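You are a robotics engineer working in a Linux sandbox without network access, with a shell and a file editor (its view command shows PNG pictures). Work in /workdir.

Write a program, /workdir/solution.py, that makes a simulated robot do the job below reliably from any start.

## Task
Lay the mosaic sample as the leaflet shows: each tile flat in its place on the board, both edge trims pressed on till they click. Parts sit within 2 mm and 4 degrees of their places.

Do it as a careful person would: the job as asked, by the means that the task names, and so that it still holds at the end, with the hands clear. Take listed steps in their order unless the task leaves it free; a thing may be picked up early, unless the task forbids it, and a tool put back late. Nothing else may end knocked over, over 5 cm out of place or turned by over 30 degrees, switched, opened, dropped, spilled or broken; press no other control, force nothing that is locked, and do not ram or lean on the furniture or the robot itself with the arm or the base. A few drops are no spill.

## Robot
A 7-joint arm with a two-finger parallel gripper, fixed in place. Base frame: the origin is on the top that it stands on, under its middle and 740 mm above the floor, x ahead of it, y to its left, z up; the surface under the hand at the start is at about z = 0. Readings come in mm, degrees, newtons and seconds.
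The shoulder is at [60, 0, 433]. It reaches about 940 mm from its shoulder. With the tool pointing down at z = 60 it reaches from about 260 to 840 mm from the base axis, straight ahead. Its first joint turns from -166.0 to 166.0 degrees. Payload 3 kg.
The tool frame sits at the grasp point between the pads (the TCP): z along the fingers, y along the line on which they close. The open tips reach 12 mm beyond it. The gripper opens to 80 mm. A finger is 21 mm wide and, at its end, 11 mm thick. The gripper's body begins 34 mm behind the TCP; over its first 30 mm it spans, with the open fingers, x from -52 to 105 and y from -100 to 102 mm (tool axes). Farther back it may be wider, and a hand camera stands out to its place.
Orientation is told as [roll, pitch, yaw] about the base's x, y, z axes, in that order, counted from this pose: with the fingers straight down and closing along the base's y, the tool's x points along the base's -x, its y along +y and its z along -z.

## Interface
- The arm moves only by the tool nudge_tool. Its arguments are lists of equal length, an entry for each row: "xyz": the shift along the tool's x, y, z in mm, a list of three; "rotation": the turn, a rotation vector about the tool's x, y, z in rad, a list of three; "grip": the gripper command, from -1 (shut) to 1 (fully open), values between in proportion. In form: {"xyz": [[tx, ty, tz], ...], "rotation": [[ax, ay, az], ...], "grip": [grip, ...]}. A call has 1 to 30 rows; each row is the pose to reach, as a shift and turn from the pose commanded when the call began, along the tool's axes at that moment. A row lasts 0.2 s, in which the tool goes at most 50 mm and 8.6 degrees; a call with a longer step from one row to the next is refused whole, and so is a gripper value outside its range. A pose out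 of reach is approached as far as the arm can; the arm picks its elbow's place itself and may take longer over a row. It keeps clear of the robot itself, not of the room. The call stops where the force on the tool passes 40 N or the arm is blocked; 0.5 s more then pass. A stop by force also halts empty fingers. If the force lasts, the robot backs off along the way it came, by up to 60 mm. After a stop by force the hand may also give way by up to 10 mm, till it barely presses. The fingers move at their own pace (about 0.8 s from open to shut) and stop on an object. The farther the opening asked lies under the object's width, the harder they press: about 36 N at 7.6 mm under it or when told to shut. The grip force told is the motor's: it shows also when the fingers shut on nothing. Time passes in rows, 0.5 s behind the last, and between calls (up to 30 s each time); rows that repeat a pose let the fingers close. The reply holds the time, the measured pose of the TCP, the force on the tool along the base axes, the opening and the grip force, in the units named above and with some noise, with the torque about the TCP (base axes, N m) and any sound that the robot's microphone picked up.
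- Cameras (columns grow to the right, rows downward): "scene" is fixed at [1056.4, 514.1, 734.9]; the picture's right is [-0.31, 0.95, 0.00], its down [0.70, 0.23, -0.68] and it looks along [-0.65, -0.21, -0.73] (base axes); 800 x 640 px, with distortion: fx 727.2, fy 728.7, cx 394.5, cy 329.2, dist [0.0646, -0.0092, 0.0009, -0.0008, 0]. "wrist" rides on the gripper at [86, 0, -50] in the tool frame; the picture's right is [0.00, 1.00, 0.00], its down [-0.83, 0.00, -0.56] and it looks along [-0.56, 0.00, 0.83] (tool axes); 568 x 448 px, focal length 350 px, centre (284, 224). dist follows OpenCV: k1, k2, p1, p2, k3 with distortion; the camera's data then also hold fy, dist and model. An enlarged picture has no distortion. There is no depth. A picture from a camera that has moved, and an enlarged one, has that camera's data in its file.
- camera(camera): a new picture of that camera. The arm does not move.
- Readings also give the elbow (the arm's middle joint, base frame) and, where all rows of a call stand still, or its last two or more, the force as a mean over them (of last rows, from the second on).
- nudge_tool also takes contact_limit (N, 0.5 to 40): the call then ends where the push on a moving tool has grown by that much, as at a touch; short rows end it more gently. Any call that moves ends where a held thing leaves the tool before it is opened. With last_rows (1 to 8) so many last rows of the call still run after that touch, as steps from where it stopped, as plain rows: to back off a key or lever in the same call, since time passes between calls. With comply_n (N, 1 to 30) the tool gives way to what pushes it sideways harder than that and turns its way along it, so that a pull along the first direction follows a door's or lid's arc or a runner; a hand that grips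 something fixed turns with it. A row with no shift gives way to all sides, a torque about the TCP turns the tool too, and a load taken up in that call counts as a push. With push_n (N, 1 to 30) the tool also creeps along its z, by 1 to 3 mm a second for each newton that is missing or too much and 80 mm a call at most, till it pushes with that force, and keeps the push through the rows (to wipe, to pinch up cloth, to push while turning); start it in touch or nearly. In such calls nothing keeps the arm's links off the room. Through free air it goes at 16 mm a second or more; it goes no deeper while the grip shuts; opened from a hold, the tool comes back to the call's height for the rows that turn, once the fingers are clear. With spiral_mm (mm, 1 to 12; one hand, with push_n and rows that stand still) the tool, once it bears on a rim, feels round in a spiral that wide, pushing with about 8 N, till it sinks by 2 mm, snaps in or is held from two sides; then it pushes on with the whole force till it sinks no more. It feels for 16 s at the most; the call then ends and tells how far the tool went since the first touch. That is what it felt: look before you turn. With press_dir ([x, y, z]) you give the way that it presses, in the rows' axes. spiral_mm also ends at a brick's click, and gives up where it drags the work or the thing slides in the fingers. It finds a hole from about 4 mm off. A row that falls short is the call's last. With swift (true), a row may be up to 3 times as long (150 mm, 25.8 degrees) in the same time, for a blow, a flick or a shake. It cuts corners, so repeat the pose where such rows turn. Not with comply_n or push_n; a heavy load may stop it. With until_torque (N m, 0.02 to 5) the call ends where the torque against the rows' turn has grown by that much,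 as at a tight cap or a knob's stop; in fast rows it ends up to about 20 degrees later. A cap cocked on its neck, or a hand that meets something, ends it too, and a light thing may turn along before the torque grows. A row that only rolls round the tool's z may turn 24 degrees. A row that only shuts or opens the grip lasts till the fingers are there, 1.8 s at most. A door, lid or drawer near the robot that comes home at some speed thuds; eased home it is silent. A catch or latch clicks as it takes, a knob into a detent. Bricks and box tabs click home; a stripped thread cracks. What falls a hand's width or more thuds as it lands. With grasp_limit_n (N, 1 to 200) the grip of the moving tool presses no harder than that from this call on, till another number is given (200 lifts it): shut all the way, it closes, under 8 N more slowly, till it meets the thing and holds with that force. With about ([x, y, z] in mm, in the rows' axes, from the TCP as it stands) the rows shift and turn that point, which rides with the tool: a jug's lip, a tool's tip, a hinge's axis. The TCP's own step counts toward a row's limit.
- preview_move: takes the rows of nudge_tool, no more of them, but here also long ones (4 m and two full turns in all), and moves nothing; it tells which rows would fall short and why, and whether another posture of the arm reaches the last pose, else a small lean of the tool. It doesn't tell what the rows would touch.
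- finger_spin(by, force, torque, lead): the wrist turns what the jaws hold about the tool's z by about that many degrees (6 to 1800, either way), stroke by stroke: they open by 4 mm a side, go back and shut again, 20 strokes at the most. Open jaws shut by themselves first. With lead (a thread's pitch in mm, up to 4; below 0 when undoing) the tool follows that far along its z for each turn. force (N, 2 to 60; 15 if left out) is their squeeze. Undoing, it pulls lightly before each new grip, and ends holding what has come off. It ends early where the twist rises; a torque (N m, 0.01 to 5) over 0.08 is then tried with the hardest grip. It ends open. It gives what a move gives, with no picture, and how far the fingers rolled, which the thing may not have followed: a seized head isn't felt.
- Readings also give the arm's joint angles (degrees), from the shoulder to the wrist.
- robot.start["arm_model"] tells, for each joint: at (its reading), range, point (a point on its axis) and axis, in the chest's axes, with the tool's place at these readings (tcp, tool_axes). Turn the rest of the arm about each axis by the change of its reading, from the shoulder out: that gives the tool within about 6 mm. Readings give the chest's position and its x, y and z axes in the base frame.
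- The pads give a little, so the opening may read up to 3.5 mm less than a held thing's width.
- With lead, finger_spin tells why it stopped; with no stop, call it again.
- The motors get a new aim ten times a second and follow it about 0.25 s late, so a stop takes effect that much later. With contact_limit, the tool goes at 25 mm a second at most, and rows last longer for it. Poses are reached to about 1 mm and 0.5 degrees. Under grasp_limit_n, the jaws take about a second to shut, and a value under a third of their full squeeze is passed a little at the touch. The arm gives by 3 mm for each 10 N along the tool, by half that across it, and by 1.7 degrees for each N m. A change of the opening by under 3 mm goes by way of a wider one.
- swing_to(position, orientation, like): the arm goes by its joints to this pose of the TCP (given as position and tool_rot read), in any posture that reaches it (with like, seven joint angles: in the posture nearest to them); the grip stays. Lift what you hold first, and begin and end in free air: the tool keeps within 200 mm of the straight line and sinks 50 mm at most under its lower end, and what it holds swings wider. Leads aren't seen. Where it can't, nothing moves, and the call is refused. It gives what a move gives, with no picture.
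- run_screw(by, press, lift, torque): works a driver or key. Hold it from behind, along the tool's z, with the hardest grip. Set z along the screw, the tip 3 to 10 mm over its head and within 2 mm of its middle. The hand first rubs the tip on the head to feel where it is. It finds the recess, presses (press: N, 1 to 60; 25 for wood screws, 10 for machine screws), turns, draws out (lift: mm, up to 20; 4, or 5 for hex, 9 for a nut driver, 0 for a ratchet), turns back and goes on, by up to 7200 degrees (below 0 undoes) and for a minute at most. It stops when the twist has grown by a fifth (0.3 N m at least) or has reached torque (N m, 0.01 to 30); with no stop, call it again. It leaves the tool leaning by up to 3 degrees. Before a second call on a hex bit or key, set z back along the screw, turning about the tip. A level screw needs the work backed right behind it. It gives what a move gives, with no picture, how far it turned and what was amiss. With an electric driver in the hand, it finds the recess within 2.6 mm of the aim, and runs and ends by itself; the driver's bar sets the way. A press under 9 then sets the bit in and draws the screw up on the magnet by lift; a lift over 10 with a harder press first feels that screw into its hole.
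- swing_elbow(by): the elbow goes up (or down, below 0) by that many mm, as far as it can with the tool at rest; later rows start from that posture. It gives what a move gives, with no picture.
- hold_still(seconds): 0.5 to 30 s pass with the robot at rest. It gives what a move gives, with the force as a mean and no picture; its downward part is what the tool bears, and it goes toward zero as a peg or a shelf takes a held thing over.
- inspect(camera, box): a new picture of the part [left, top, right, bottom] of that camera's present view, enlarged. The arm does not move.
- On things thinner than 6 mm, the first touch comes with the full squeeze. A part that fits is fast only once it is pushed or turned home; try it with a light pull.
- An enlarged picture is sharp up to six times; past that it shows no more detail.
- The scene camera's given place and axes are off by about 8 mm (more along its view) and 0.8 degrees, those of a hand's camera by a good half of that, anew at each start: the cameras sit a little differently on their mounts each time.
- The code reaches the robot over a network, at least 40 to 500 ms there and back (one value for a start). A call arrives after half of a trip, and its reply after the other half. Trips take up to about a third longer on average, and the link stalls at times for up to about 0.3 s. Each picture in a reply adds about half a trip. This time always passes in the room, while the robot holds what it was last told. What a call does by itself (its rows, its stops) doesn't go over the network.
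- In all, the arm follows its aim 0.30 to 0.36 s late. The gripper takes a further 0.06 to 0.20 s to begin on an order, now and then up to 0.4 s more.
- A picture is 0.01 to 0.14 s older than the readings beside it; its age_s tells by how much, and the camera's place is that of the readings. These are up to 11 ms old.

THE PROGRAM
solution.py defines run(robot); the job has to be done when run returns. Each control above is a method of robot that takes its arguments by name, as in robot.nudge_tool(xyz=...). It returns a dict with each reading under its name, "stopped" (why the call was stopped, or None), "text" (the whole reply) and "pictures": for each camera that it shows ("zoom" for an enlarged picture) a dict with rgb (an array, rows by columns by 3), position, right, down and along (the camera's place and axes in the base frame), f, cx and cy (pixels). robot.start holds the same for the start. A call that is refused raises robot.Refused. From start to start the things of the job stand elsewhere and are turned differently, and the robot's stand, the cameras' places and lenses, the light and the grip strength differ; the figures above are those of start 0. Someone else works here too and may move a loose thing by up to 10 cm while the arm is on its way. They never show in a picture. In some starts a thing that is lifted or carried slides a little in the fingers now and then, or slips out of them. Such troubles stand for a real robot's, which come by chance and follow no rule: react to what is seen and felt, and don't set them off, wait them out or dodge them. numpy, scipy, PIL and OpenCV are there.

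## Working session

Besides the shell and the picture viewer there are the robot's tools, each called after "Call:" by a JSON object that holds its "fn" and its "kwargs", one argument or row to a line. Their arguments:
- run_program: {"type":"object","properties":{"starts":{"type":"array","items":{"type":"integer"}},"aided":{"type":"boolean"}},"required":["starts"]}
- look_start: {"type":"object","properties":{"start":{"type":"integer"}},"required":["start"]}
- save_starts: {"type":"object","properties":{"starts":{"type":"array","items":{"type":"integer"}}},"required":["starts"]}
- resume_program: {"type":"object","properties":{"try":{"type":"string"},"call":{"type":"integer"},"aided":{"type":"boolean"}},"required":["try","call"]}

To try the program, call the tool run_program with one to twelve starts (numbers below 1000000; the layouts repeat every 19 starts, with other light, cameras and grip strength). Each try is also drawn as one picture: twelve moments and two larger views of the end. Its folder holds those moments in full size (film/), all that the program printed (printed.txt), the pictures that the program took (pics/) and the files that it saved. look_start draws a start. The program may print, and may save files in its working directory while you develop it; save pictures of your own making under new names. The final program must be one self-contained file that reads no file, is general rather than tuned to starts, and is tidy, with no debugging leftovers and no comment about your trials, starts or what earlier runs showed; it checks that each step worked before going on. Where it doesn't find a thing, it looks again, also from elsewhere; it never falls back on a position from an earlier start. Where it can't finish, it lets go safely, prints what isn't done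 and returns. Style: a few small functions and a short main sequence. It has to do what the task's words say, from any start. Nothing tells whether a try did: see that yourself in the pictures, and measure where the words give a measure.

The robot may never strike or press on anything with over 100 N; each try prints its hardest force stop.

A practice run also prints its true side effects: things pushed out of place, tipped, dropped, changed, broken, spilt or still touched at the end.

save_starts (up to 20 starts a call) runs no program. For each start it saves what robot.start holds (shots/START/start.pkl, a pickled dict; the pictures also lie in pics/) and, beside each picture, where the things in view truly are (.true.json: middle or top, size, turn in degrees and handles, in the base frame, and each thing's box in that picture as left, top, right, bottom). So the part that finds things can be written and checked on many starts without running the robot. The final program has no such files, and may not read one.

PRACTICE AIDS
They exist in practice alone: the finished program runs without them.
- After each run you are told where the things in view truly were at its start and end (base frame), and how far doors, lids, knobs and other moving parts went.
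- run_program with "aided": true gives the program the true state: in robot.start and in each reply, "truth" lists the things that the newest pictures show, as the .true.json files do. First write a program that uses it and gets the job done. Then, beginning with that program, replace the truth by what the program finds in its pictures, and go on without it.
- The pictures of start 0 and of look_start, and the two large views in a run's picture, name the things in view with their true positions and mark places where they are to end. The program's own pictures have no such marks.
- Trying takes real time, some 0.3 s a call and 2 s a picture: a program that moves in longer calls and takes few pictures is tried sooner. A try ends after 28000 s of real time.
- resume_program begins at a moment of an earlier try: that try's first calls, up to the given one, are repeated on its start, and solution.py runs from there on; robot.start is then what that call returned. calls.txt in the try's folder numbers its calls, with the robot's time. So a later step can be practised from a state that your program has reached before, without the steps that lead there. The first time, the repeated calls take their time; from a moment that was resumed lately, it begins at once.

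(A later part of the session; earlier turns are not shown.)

Call:
{"fn": "run_program", "kwargs": {
  "starts": [210,211,212,213,214,215,216,217,218,219]
}}

```text
start 210: the program ran to its end; ended at 1055 s after 773 calls; force stops 0; side effects: none; picture: runs/049_start210/film.png
truly, at the start (base frame, mm): sample board middle [403.0, -250.0, 11.0], turned -3.0 degrees; large mosaic tile middle [675.0, -310.0, 5.0], turned 93.0 degrees; long mosaic tile middle [199.0, -307.0, 5.0], turned -165.0 degrees; small mosaic tile middle [307.0, -356.0, 5.0], turned -42.0 degrees; long mosaic tile middle [237.0, -228.0, 5.0], turned -42.0 degrees; long mosaic tile middle [574.0, -259.0, 5.0], turned 38.0 degrees; large mosaic tile middle [149.0, -196.0, 5.0], turned -69.0 degrees; long mosaic tile middle [275.0, -45.0, 5.0], turned -44.0 degrees; small mosaic tile middle [342.0, -5.0, 5.0], turned 147.0 degrees; small mosaic tile middle [764.0, -241.0, 5.0], turned 140.0 degrees; long mosaic tile middle [755.0, -145.0, 5.0], turned -19.0 degrees; edge trim middle [451.0, -78.0, 6.0], turned 5.0 degrees; edge trim middle [624.0, -87.0, 6.0], turned 105.0 degrees
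truly, at the end (base frame, mm): sample board middle [403.0, -250.0, 11.0], turned -3.0 degrees; large mosaic tile middle [351.0, -235.0, 21.0], turned 177.0 degrees; long mosaic tile middle [349.0, -274.0, 21.0], turned 177.0 degrees; small mosaic tile middle [390.0, -224.0, 21.0], turned -3.0 degrees; long mosaic tile middle [389.0, -263.0, 21.0], turned -92.0 degrees; long mosaic tile middle [430.0, -226.0, 21.0], turned -3.0 degrees; large mosaic tile middle [428.0, -264.0, 21.0], turned 177.0 degrees; long mosaic tile middle [468.0, -240.0, 21.0], turned 87.0 degrees; small mosaic tile middle [466.0, -279.0, 21.0], turned 87.0 degrees; small mosaic tile middle [494.0, -229.0, 21.0], turned 88.0 degrees; long mosaic tile middle [493.0, -267.0, 21.0], turned -93.0 degrees; edge trim middle [413.0, -299.0, 22.0], turned -3.0 degrees; edge trim middle [417.0, -203.0, 22.0], turned -3.0 degrees; leaflet middle [463.0, 166.0, 133.0], turned 8.0 degrees
All tiles and both trims are laid.

start 211: the program ran to its end; ended at 1182 s after 728 calls; force stops 0; side effects: none; picture: runs/049_start211/film.png
truly, at the start (base frame, mm): sample board middle [563.0, -194.0, 11.0], turned 3.0 degrees; large mosaic tile middle [846.0, -112.0, 5.0], turned 118.0 degrees; long mosaic tile middle [532.0, 31.0, 5.0], turned -21.0 degrees; small mosaic tile middle [704.0, -290.0, 5.0], turned -2.0 degrees; long mosaic tile middle [413.0, -247.0, 5.0], turned 85.0 degrees; long mosaic tile middle [808.0, -258.0, 5.0], turned 90.0 degrees; large mosaic tile middle [351.0, -115.0, 5.0], turned 15.0 degrees; long mosaic tile middle [289.0, -149.0, 5.0], turned 84.0 degrees; small mosaic tile middle [339.0, -264.0, 5.0], turned -44.0 degrees; small mosaic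 tile middle [640.0, -79.0, 5.0], turned -18.0 degrees; long mosaic tile middle [665.0, -7.0, 5.0], turned -58.0 degrees; edge trim middle [746.0, -150.0, 6.0], turned 76.0 degrees; edge trim middle [421.0, -36.0, 6.0], turned -15.0 degrees
truly, at the end (base frame, mm): sample board middle [563.0, -194.0, 11.0], turned 3.0 degrees; large mosaic tile middle [509.0, -184.0, 21.0], turned 93.0 degrees; long mosaic tile middle [512.0, -223.0, 21.0], turned -177.0 degrees; small mosaic tile middle [548.0, -169.0, 21.0], turned 94.0 degrees; long mosaic tile middle [550.0, -208.0, 21.0], turned 93.0 degrees; long mosaic tile middle [587.0, -167.0, 21.0], turned 3.0 degrees; large mosaic tile middle [589.0, -205.0, 21.0], turned 3.0 degrees; long mosaic tile middle [627.0, -178.0, 21.0], turned 93.0 degrees; small mosaic tile middle [629.0, -217.0, 21.0], turned -87.0 degrees; small mosaic tile middle [652.0, -163.0, 21.0], turned -87.0 degrees; long mosaic tile middle [654.0, -203.0, 21.0], turned -87.0 degrees; edge trim middle [578.0, -242.0, 22.0], turned 3.0 degrees; edge trim middle [572.0, -146.0, 22.0], turned 3.0 degrees; leaflet middle [495.0, 196.0, 133.0], turned 6.0 degrees
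All tiles and both trims are laid.

start 212: the program ran to its end; ended at 1021 s after 683 calls; force stops 0; side effects: none; picture: runs/049_start212/film.png
truly, at the start (base frame, mm): sample board middle [476.0, 285.0, 11.0], turned 45.0 degrees; large mosaic tile middle [474.0, 528.0, 5.0], turned -2.0 degrees; long mosaic tile middle [389.0, 102.0, 5.0], turned -72.0 degrees; small mosaic tile middle [691.0, 468.0, 5.0], turned 25.0 degrees; long mosaic tile middle [246.0, 86.0, 5.0], turned -175.0 degrees; long mosaic tile middle [555.0, 463.0, 5.0], turned 109.0 degrees; large mosaic tile middle [331.0, 184.0, 5.0], turned 45.0 degrees; long mosaic tile middle [305.0, 14.0, 5.0], turned -172.0 degrees; small mosaic tile middle [196.0, 336.0, 5.0], turned 58.0 degrees; small mosaic tile middle [675.0, 519.0, 5.0], turned 108.0 degrees; long mosaic tile middle [596.0, 246.0, 5.0], turned 180.0 degrees; edge trim middle [381.0, 345.0, 6.0], turned 31.0 degrees; edge trim middle [346.0, 447.0, 6.0], turned 41.0 degrees
truly, at the end (base frame, mm): sample board middle [476.0, 285.0, 11.0], turned 45.0 degrees; large mosaic tile middle [429.0, 257.0, 21.0], turned 46.0 degrees; long mosaic tile middle [457.0, 230.0, 21.0], turned 45.0 degrees; small mosaic tile middle [448.0, 294.0, 21.0], turned 46.0 degrees; long mosaic tile middle [476.0, 266.0, 21.0], turned 135.0 degrees; long mosaic tile middle [476.0, 321.0, 21.0], turned 45.0 degrees; large mosaic tile middle [503.0, 294.0, 21.0], turned -135.0 degrees; long mosaic tile middle [512.0, 340.0, 21.0], turned -45.0 degrees; small mosaic tile middle [540.0, 312.0, 21.0], turned -44.0 degrees; small mosaic tile middle [521.0, 367.0, 21.0], turned -45.0 degrees; long mosaic tile middle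 [549.0, 339.0, 21.0], turned 136.0 degrees; edge trim middle [518.0, 260.0, 22.0], turned 45.0 degrees; edge trim middle [450.0, 327.0, 22.0], turned 45.0 degrees; leaflet middle [231.0, 581.0, 133.0], turned 47.0 degrees
All tiles and both trims are laid.

start 213: the program ran to its end; ended at 1035 s after 741 calls; force stops 0; side effects: none; picture: runs/049_start213/film.png
truly, at the start (base frame, mm): sample board middle [518.0, -291.0, 11.0], turned -101.0 degrees; large mosaic tile middle [786.0, -361.0, 5.0], turned -7.0 degrees; long mosaic tile middle [104.0, -240.0, 5.0], turned 106.0 degrees; small mosaic tile middle [639.0, -165.0, 5.0], turned 90.0 degrees; long mosaic tile middle [301.0, -377.0, 5.0], turned 19.0 degrees; long mosaic tile middle [702.0, -239.0, 5.0], turned 29.0 degrees; large mosaic tile middle [350.0, -250.0, 5.0], turned -117.0 degrees; long mosaic tile middle [228.0, -215.0, 5.0], turned 4.0 degrees; small mosaic tile middle [175.0, -170.0, 5.0], turned 125.0 degrees; small mosaic tile middle [702.0, -178.0, 5.0], turned -33.0 degrees; long mosaic tile middle [778.0, -194.0, 5.0], turned 152.0 degrees; edge trim middle [630.0, -97.0, 6.0], turned -158.0 degrees; edge trim middle [430.0, -102.0, 6.0], turned -28.0 degrees; leaflet middle [462.0, 83.0, 133.0], turned -2.0 degrees
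truly, at the end (base frame, mm): sample board middle [518.0, -291.0, 11.0], turned -101.0 degrees; large mosaic tile middle [541.0, -242.0, 21.0], turned -11.0 degrees; long mosaic tile middle [503.0, -235.0, 21.0], turned 80.0 degrees; small mosaic tile middle [546.0, -283.0, 21.0], turned 79.0 degrees; long mosaic tile middle [509.0, -275.0, 21.0], turned -11.0 degrees; long mosaic tile middle [539.0, -321.0, 21.0], turned -101.0 degrees; large mosaic tile middle [501.0, -313.0, 21.0], turned 169.0 degrees; long mosaic tile middle [519.0, -356.0, 21.0], turned 169.0 degrees; small mosaic tile middle [481.0, -349.0, 21.0], turned -101.0 degrees; small mosaic tile middle [527.0, -385.0, 21.0], turned -101.0 degrees; long mosaic tile middle [489.0, -377.0, 21.0], turned 169.0 degrees; edge trim middle [563.0, -312.0, 22.0], turned 79.0 degrees; edge trim middle [469.0, -294.0, 22.0], turned -101.0 degrees; leaflet middle [462.0, 83.0, 133.0], turned -2.0 degrees
All tiles and both trims are laid.

start 214: the program ran to its end; ended at 1304 s after 876 calls; force stops 0; side effects: none; picture: runs/049_start214/film.png
truly, at the start (base frame, mm): sample board middle [338.0, -235.0, 11.0], turned 0.0 degrees; large mosaic tile middle [393.0, -336.0, 5.0], turned 95.0 degrees; long mosaic tile middle [146.0, -271.0, 5.0], turned -96.0 degrees; small mosaic tile middle [728.0, -165.0, 5.0], turned 46.0 degrees; long mosaic tile middle [124.0, -163.0, 5.0], turned 75.0 degrees; long mosaic tile middle [621.0, -141.0, 5.0], turned 152.0 degrees; large mosaic tile middle [449.0, -24.0, 5.0], turned 87.0 degrees; long mosaic tile middle [-23.0, -197.0, 5.0], turned 179.0 degrees; small mosaic tile middle [53.0, -231.0, 5.0], turned -152.0 degrees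; small mosaic tile middle [676.0, -255.0, 5.0], turned -15.0 degrees; long mosaic tile middle [648.0, -331.0, 5.0], turned -30.0 degrees; edge trim middle [290.0, -119.0, 6.0], turned 171.0 degrees; edge trim middle [536.0, -184.0, 6.0], turned -85.0 degrees; leaflet middle [445.0, 148.0, 133.0], turned 9.0 degrees
truly, at the end (base frame, mm): sample board middle [338.0, -235.0, 11.0], turned 0.0 degrees; large mosaic tile middle [285.0, -222.0, 21.0], turned 89.0 degrees; long mosaic tile middle [285.0, -261.0, 21.0], turned 180.0 degrees; small mosaic tile middle [324.0, -209.0, 21.0], turned 90.0 degrees; long mosaic tile middle [324.0, -248.0, 21.0], turned 90.0 degrees; long mosaic tile middle [363.0, -209.0, 21.0], turned 180.0 degrees; large mosaic tile middle [363.0, -248.0, 21.0], turned 0.0 degrees; long mosaic tile middle [402.0, -222.0, 21.0], turned 90.0 degrees; small mosaic tile middle [402.0, -261.0, 21.0], turned 90.0 degrees; small mosaic tile middle [428.0, -209.0, 21.0], turned 90.0 degrees; long mosaic tile middle [428.0, -248.0, 21.0], turned -90.0 degrees; edge trim middle [350.0, -187.0, 22.0], turned 0.0 degrees; edge trim middle [350.0, -283.0, 22.0], turned 180.0 degrees; leaflet middle [445.0, 148.0, 133.0], turned 9.0 degrees
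The white long tile has slipped out of the fingers.
The white large tile has slipped out of the fingers.
All tiles and both trims are laid.

start 215: the program ran to its end; ended at 1321 s after 758 calls; force stops 0; side effects: none; picture: runs/049_start215/film.png
truly, at the start (base frame, mm): sample board middle [512.0, 231.0, 11.0], turned 180.0 degrees; large mosaic tile middle [369.0, 346.0, 5.0], turned -106.0 degrees; long mosaic tile middle [529.0, 81.0, 5.0], turned -61.0 degrees; small mosaic tile middle [242.0, 222.0, 5.0], turned 23.0 degrees; long mosaic tile middle [662.0, 123.0, 5.0], turned 0.0 degrees; long mosaic tile middle [229.0, 26.0, 5.0], turned 125.0 degrees; large mosaic tile middle [770.0, 213.0, 5.0], turned 116.0 degrees; long mosaic tile middle [596.0, 11.0, 5.0], turned 5.0 degrees; small mosaic tile middle [601.0, 128.0, 5.0], turned -30.0 degrees; small mosaic tile middle [301.0, 244.0, 5.0], turned -72.0 degrees; long mosaic tile middle [234.0, 152.0, 5.0], turned 96.0 degrees; edge trim middle [171.0, 173.0, 6.0], turned 89.0 degrees; edge trim middle [383.0, 70.0, 6.0], turned -46.0 degrees; leaflet middle [475.0, -141.0, 133.0], turned -175.0 degrees
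truly, at the end (base frame, mm): sample board middle [512.0, 231.0, 11.0], turned 180.0 degrees; large mosaic tile middle [564.0, 218.0, 21.0], turned 180.0 degrees; long mosaic tile middle [565.0, 256.0, 21.0], turned 180.0 degrees; small mosaic tile middle [526.0, 205.0, 21.0], turned -1.0 degrees; long mosaic tile middle [526.0, 244.0, 21.0], turned 90.0 degrees; long mosaic tile middle [486.0, 205.0, 21.0], turned 180.0 degrees; large mosaic tile middle [486.0, 245.0, 21.0], turned 90.0 degrees; long mosaic tile middle [448.0, 218.0, 21.0], turned -91.0 degrees; small mosaic tile middle [448.0, 258.0, 21.0], turned 90.0 degrees; small mosaic tile middle [421.0, 206.0, 21.0], turned -90.0 degrees; long mosaic tile middle [421.0, 245.0, 21.0], turned 90.0 degrees; edge trim middle [499.0, 183.0, 22.0], turned 0.0 degrees; edge trim middle [500.0, 279.0, 22.0], turned 0.0 degrees; leaflet middle [475.0, -141.0, 133.0], turned -175.0 degrees
All tiles and both trims are laid.

start 216: the program ran to its end; ended at 1074 s after 732 calls; force stops 0; side effects: none; picture: runs/049_start216/film.png
truly, at the start (base frame, mm): sample board middle [461.0, 286.0, 11.0], turned 40.0 degrees; large mosaic tile middle [576.0, 414.0, 5.0], turned 96.0 degrees; long mosaic tile middle [185.0, 176.0, 5.0], turned -160.0 degrees; small mosaic tile middle [424.0, 496.0, 5.0], turned -58.0 degrees; long mosaic tile middle [273.0, 74.0, 5.0], turned 77.0 degrees; long mosaic tile middle [471.0, 536.0, 5.0], turned -10.0 degrees; large mosaic tile middle [324.0, 149.0, 5.0], turned 118.0 degrees; long mosaic tile middle [334.0, 407.0, 5.0], turned -141.0 degrees; small mosaic tile middle [251.0, 314.0, 5.0], turned 56.0 degrees; small mosaic tile middle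 [679.0, 436.0, 5.0], turned -148.0 degrees; long mosaic tile middle [638.0, 529.0, 5.0], turned -126.0 degrees; edge trim middle [385.0, 361.0, 6.0], turned 46.0 degrees; edge trim middle [593.0, 264.0, 6.0], turned 51.0 degrees
truly, at the end (base frame, mm): sample board middle [461.0, 286.0, 11.0], turned 40.0 degrees; large mosaic tile middle [412.0, 262.0, 21.0], turned 129.0 degrees; long mosaic tile middle [437.0, 232.0, 21.0], turned -140.0 degrees; small mosaic tile middle [434.0, 297.0, 21.0], turned -50.0 degrees; long mosaic tile middle [458.0, 267.0, 21.0], turned -50.0 degrees; long mosaic tile middle [464.0, 322.0, 21.0], turned -141.0 degrees; large mosaic tile middle [488.0, 292.0, 21.0], turned 40.0 degrees; long mosaic tile middle [502.0, 337.0, 21.0], turned 130.0 degrees; small mosaic tile middle [527.0, 307.0, 21.0], turned -50.0 degrees; small mosaic tile middle [514.0, 364.0, 21.0], turned 130.0 degrees; long mosaic tile middle [539.0, 334.0, 21.0], turned 130.0 degrees; edge trim middle [501.0, 257.0, 22.0], turned 40.0 degrees; edge trim middle [440.0, 331.0, 22.0], turned 40.0 degrees; leaflet middle [300.0, 620.0, 133.0], turned 46.0 degrees
All tiles and both trims are laid.

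start 217: the program ran to its end; ended at 1175 s after 785 calls; force stops 0; side effects: none; picture: runs/049_start217/film.png
truly, at the start (base frame, mm): sample board middle [440.0, 179.0, 11.0], turned 45.0 degrees; large mosaic tile middle [593.0, 319.0, 5.0], turned 132.0 degrees; long mosaic tile middle [176.0, 157.0, 5.0], turned -124.0 degrees; small mosaic tile middle [699.0, 330.0, 5.0], turned 77.0 degrees; long mosaic tile middle [359.0, -4.0, 5.0], turned 131.0 degrees; long mosaic tile middle [487.0, 390.0, 5.0], turned 111.0 degrees; large mosaic tile middle [280.0, 43.0, 5.0], turned 177.0 degrees; long mosaic tile middle [234.0, 217.0, 5.0], turned 117.0 degrees; small mosaic tile middle [285.0, -64.0, 5.0], turned 2.0 degrees; small mosaic tile middle [657.0, 455.0, 5.0], turned 87.0 degrees; long mosaic tile middle [550.0, 566.0, 5.0], turned 39.0 degrees; edge trim middle [392.0, 302.0, 6.0], turned 51.0 degrees; edge trim middle [324.0, 319.0, 6.0], turned 35.0 degrees; leaflet middle [205.0, 482.0, 133.0], turned 52.0 degrees
truly, at the end (base frame, mm): sample board middle [441.0, 179.0, 11.0], turned 45.0 degrees; large mosaic tile middle [394.0, 151.0, 21.0], turned -135.0 degrees; long mosaic tile middle [421.0, 123.0, 21.0], turned -134.0 degrees; small mosaic tile middle [412.0, 188.0, 21.0], turned 45.0 degrees; long mosaic tile middle [439.0, 160.0, 21.0], turned 135.0 degrees; long mosaic tile middle [440.0, 215.0, 21.0], turned 45.0 degrees; large mosaic tile middle [468.0, 188.0, 21.0], turned 45.0 degrees; long mosaic tile middle [477.0, 234.0, 21.0], turned -45.0 degrees; small mosaic tile middle [504.0, 206.0, 21.0], turned 45.0 degrees; small mosaic tile middle [486.0, 261.0, 21.0], turned 135.0 degrees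; long mosaic tile middle [514.0, 234.0, 21.0], turned -45.0 degrees; edge trim middle [415.0, 222.0, 22.0], turned 45.0 degrees; edge trim middle [483.0, 154.0, 22.0], turned -135.0 degrees; leaflet middle [205.0, 482.0, 133.0], turned 52.0 degrees
All tiles and both trims are laid.

start 218: the program ran to its end; ended at 1151 s after 778 calls; force stops 0; side effects: none; picture: runs/049_start218/film.png
truly, at the start (base frame, mm): sample board middle [466.0, 287.0, 11.0], turned 43.0 degrees; large mosaic tile middle [540.0, 451.0, 5.0], turned -100.0 degrees; long mosaic tile middle [487.0, 149.0, 5.0], turned 58.0 degrees; small mosaic tile middle [695.0, 524.0, 5.0], turned 29.0 degrees; long mosaic tile middle [341.0, 136.0, 5.0], turned 77.0 degrees; long mosaic tile middle [637.0, 431.0, 5.0], turned -48.0 degrees; large mosaic tile middle [270.0, 186.0, 5.0], turned 136.0 degrees; long mosaic tile middle [350.0, 44.0, 5.0], turned 129.0 degrees; small mosaic tile middle [260.0, 257.0, 5.0], turned -56.0 degrees; small mosaic tile middle [701.0, 430.0, 5.0], turned -37.0 degrees; long mosaic tile middle [496.0, 614.0, 5.0], turned 15.0 degrees; edge trim middle [398.0, 365.0, 6.0], turned 48.0 degrees; edge trim middle [352.0, 407.0, 6.0], turned 30.0 degrees; leaflet middle [150.0, 464.0, 133.0], turned 53.0 degrees
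truly, at the end (base frame, mm): sample board middle [466.0, 287.0, 11.0], turned 43.0 degrees; large mosaic tile middle [419.0, 260.0, 21.0], turned 43.0 degrees; long mosaic tile middle [446.0, 232.0, 21.0], turned -137.0 degrees; small mosaic tile middle [439.0, 297.0, 21.0], turned 133.0 degrees; long mosaic tile middle [465.0, 268.0, 21.0], turned -47.0 degrees; long mosaic tile middle [467.0, 323.0, 21.0], turned -137.0 degrees; large mosaic tile middle [494.0, 295.0, 21.0], turned 43.0 degrees; long mosaic tile middle [505.0, 340.0, 21.0], turned 133.0 degrees; small mosaic tile middle [531.0, 312.0, 21.0], turned -47.0 degrees; small mosaic tile middle [515.0, 368.0, 21.0], turned -137.0 degrees; long mosaic tile middle [541.0, 339.0, 21.0], turned -47.0 degrees; edge trim middle [508.0, 260.0, 22.0], turned 43.0 degrees; edge trim middle [443.0, 331.0, 22.0], turned 43.0 degrees; leaflet middle [150.0, 464.0, 133.0], turned 53.0 degrees
All tiles and both trims are laid.

start 219: the program ran to its end; ended at 1015 s after 721 calls; force stops 0; side effects: none; picture: runs/049_start219/film.png
truly, at the start (base frame, mm): sample board middle [405.0, 427.0, 11.0], turned 45.0 degrees; large mosaic tile middle [322.0, 539.0, 5.0], turned -45.0 degrees; long mosaic tile middle [237.0, 449.0, 5.0], turned -145.0 degrees; small mosaic tile middle [264.0, 569.0, 5.0], turned 85.0 degrees; long mosaic tile middle [195.0, 238.0, 5.0], turned 71.0 degrees; long mosaic tile middle [582.0, 621.0, 5.0], turned 65.0 degrees; large mosaic tile middle [128.0, 447.0, 5.0], turned -124.0 degrees; long mosaic tile middle [276.0, 287.0, 5.0], turned 95.0 degrees; small mosaic tile middle [365.0, 240.0, 5.0], turned -144.0 degrees; small mosaic tile middle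 [495.0, 651.0, 5.0], turned -104.0 degrees; long mosaic tile middle [626.0, 553.0, 5.0], turned -153.0 degrees; edge trim middle [535.0, 523.0, 6.0], turned 142.0 degrees; edge trim middle [376.0, 663.0, 6.0], turned 69.0 degrees; leaflet middle [211.0, 750.0, 133.0], turned 42.0 degrees
truly, at the end (base frame, mm): sample board middle [405.0, 427.0, 11.0], turned 45.0 degrees; large mosaic tile middle [358.0, 398.0, 21.0], turned -45.0 degrees; long mosaic tile middle [386.0, 371.0, 21.0], turned -135.0 degrees; small mosaic tile middle [377.0, 435.0, 21.0], turned 135.0 degrees; long mosaic tile middle [405.0, 407.0, 21.0], turned -45.0 degrees; long mosaic tile middle [405.0, 463.0, 21.0], turned -134.0 degrees; large mosaic tile middle [432.0, 435.0, 21.0], turned 136.0 degrees; long mosaic tile middle [441.0, 481.0, 21.0], turned 135.0 degrees; small mosaic tile middle [469.0, 454.0, 21.0], turned -135.0 degrees; small mosaic tile middle [450.0, 509.0, 21.0], turned 45.0 degrees; long mosaic tile middle [478.0, 481.0, 21.0], turned 135.0 degrees; edge trim middle [448.0, 401.0, 22.0], turned 45.0 degrees; edge trim middle [380.0, 469.0, 22.0], turned 45.0 degrees; leaflet middle [211.0, 750.0, 133.0], turned 42.0 degrees
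All tiles and both trims are laid.
```

```bash
cd /workdir; ls -la; wc -l solution.py; md5sum solution.py; python3 -c "import ast;ast.parse(open('solution.py').read());print('parses')"; ls -d */ | head -50; find . -maxdepth 3 -path '*049*' | head -50
```

```text
total 116
drwxr-xr-x   8 agent agent  4096 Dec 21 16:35 .
drwxr-xr-x  22 root  root   4096 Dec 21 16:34 ..
drwxr-xr-x  12 agent agent  4096 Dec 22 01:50 dev
drwxr-xr-x   2 agent agent  4096 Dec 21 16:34 pics
drwxr-xr-x 180 agent agent  4096 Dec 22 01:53 runs
drwxr-xr-x  61 agent agent  4096 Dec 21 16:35 shots
-rw-r--r--   1 agent agent 84510 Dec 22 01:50 solution.py
drwxr-xr-x   3 agent agent  4096 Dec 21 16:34 start0
drwxr-xr-x   2 agent agent  4096 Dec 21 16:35 v
1737 solution.py
3a02f1137d21e59b4de26b1b66d3de6e  solution.py
parses
dev/
pics/
runs/
shots/
start0/
v/
./runs/049_start213
./runs/049_start213/film
./runs/049_start213/calls.txt
./runs/049_start213/solution.py
./runs/049_start213/printed.txt
./runs/049_start213/pics
./runs/049_start213/film.png
./runs/049_start218
./runs/049_start218/film
./runs/049_start218/calls.txt
./runs/049_start218/solution.py
./runs/049_start218/printed.txt
./runs/049_start218/pics
./runs/049_start218/film.png
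./runs/049_start216
./runs/049_start216/film
./runs/049_start216/calls.txt
./runs/049_start216/solution.py
./runs/049_start216/printed.txt
./runs/049_start216/pics
./runs/049_start216/film.png
./runs/049_start219
./runs/049_start219/film
./runs/049_start219/calls.txt
./runs/049_start219/solution.py
./runs/049_start219/printed.txt
./runs/049_start219/pics
./runs/049_start219/film.png
./runs/049_start212
./runs/049_start212/film
./runs/049_start212/calls.txt
./runs/049_start212/solution.py
./runs/049_start212/printed.txt
./runs/049_start212/pics
./runs/049_start212/film.png
./runs/049_start215
./runs/049_start215/film
./runs/049_start215/calls.txt
./runs/049_start215/solution.py
./runs/049_start215/printed.txt
./runs/049_start215/pics
./runs/049_start215/film.png
./runs/049_start214
./runs/049_start214/film
./runs/049_start214/calls.txt
./runs/049_start214/solution.py
./runs/049_start214/printed.txt
./runs/049_start214/pics
./runs/049_start214/film.png
./runs/049_start211
```

```bash
cd /workdir; cat dev/chk.py; grep -n -i -E "open\(|np\.load|pickle|imwrite|imread|truth|start [0-9]|trial|debug" solution.py | head -20
```

```text
import numpy as np,sys
P=[(-65,13,0,90),(-65,-26,0,180),(-26,26,0,90),(-26,-13,90,180),(13,26,0,180),(13,-13,0,90),(52,13,90,180),(52,-26,0,90),(78,26,0,90),(78,-13,90,180),(0,47.5,0,180),(0,47.5,0,180)]
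for line in sys.stdin:
    if not line.strip(): continue
    s,rest=line.split(':'); R=np.array([[float(v) for v in g.split()] for g in rest.split(';')]); b,T=R[0],R[1:]
    best=None
    for dy in np.linspace(-.5,.5,11):
        a=np.radians(b[2]+dy); M=np.array([[np.cos(a),np.sin(a)],[-np.sin(a),np.cos(a)]])
        xy=(T[:,:2]-b[:2])@M.T-(12,0); xy[10:,1]=abs(xy[10:,1])
        d=np.linalg.norm(xy-np.array(P)[:,:2],axis=1); t=[abs((q-b[2]-dy-p[2]+p[3]/2)%p[3]-p[3]/2) for q,p in zip(T[:,2],P)]
        if best is None or d.max()<best[0]: best=d.max(),max(t)
    print(s,'worst %.1f mm, %.1f deg'%best)
```

```bash
cd /workdir; for s in 210 211 212 213 214 215 216 217 218 219; do cmp -s solution.py runs/049_start$s/solution.py && echo "== $s same file" || echo "== $s DIFFERENT"; cat runs/049_start$s/printed.txt | head -20; done
```

```text
== 210 same file
All tiles and both trims are laid.
== 211 same file
All tiles and both trims are laid.
== 212 same file
All tiles and both trims are laid.
== 213 same file
All tiles and both trims are laid.
== 214 same file
The white long tile has slipped out of the fingers.
The white large tile has slipped out of the fingers.
All tiles and both trims are laid.
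== 215 same file
All tiles and both trims are laid.
== 216 same file
All tiles and both trims are laid.
== 217 same file
All tiles and both trims are laid.
== 218 same file
All tiles and both trims are laid.
== 219 same file
All tiles and both trims are laid.
```

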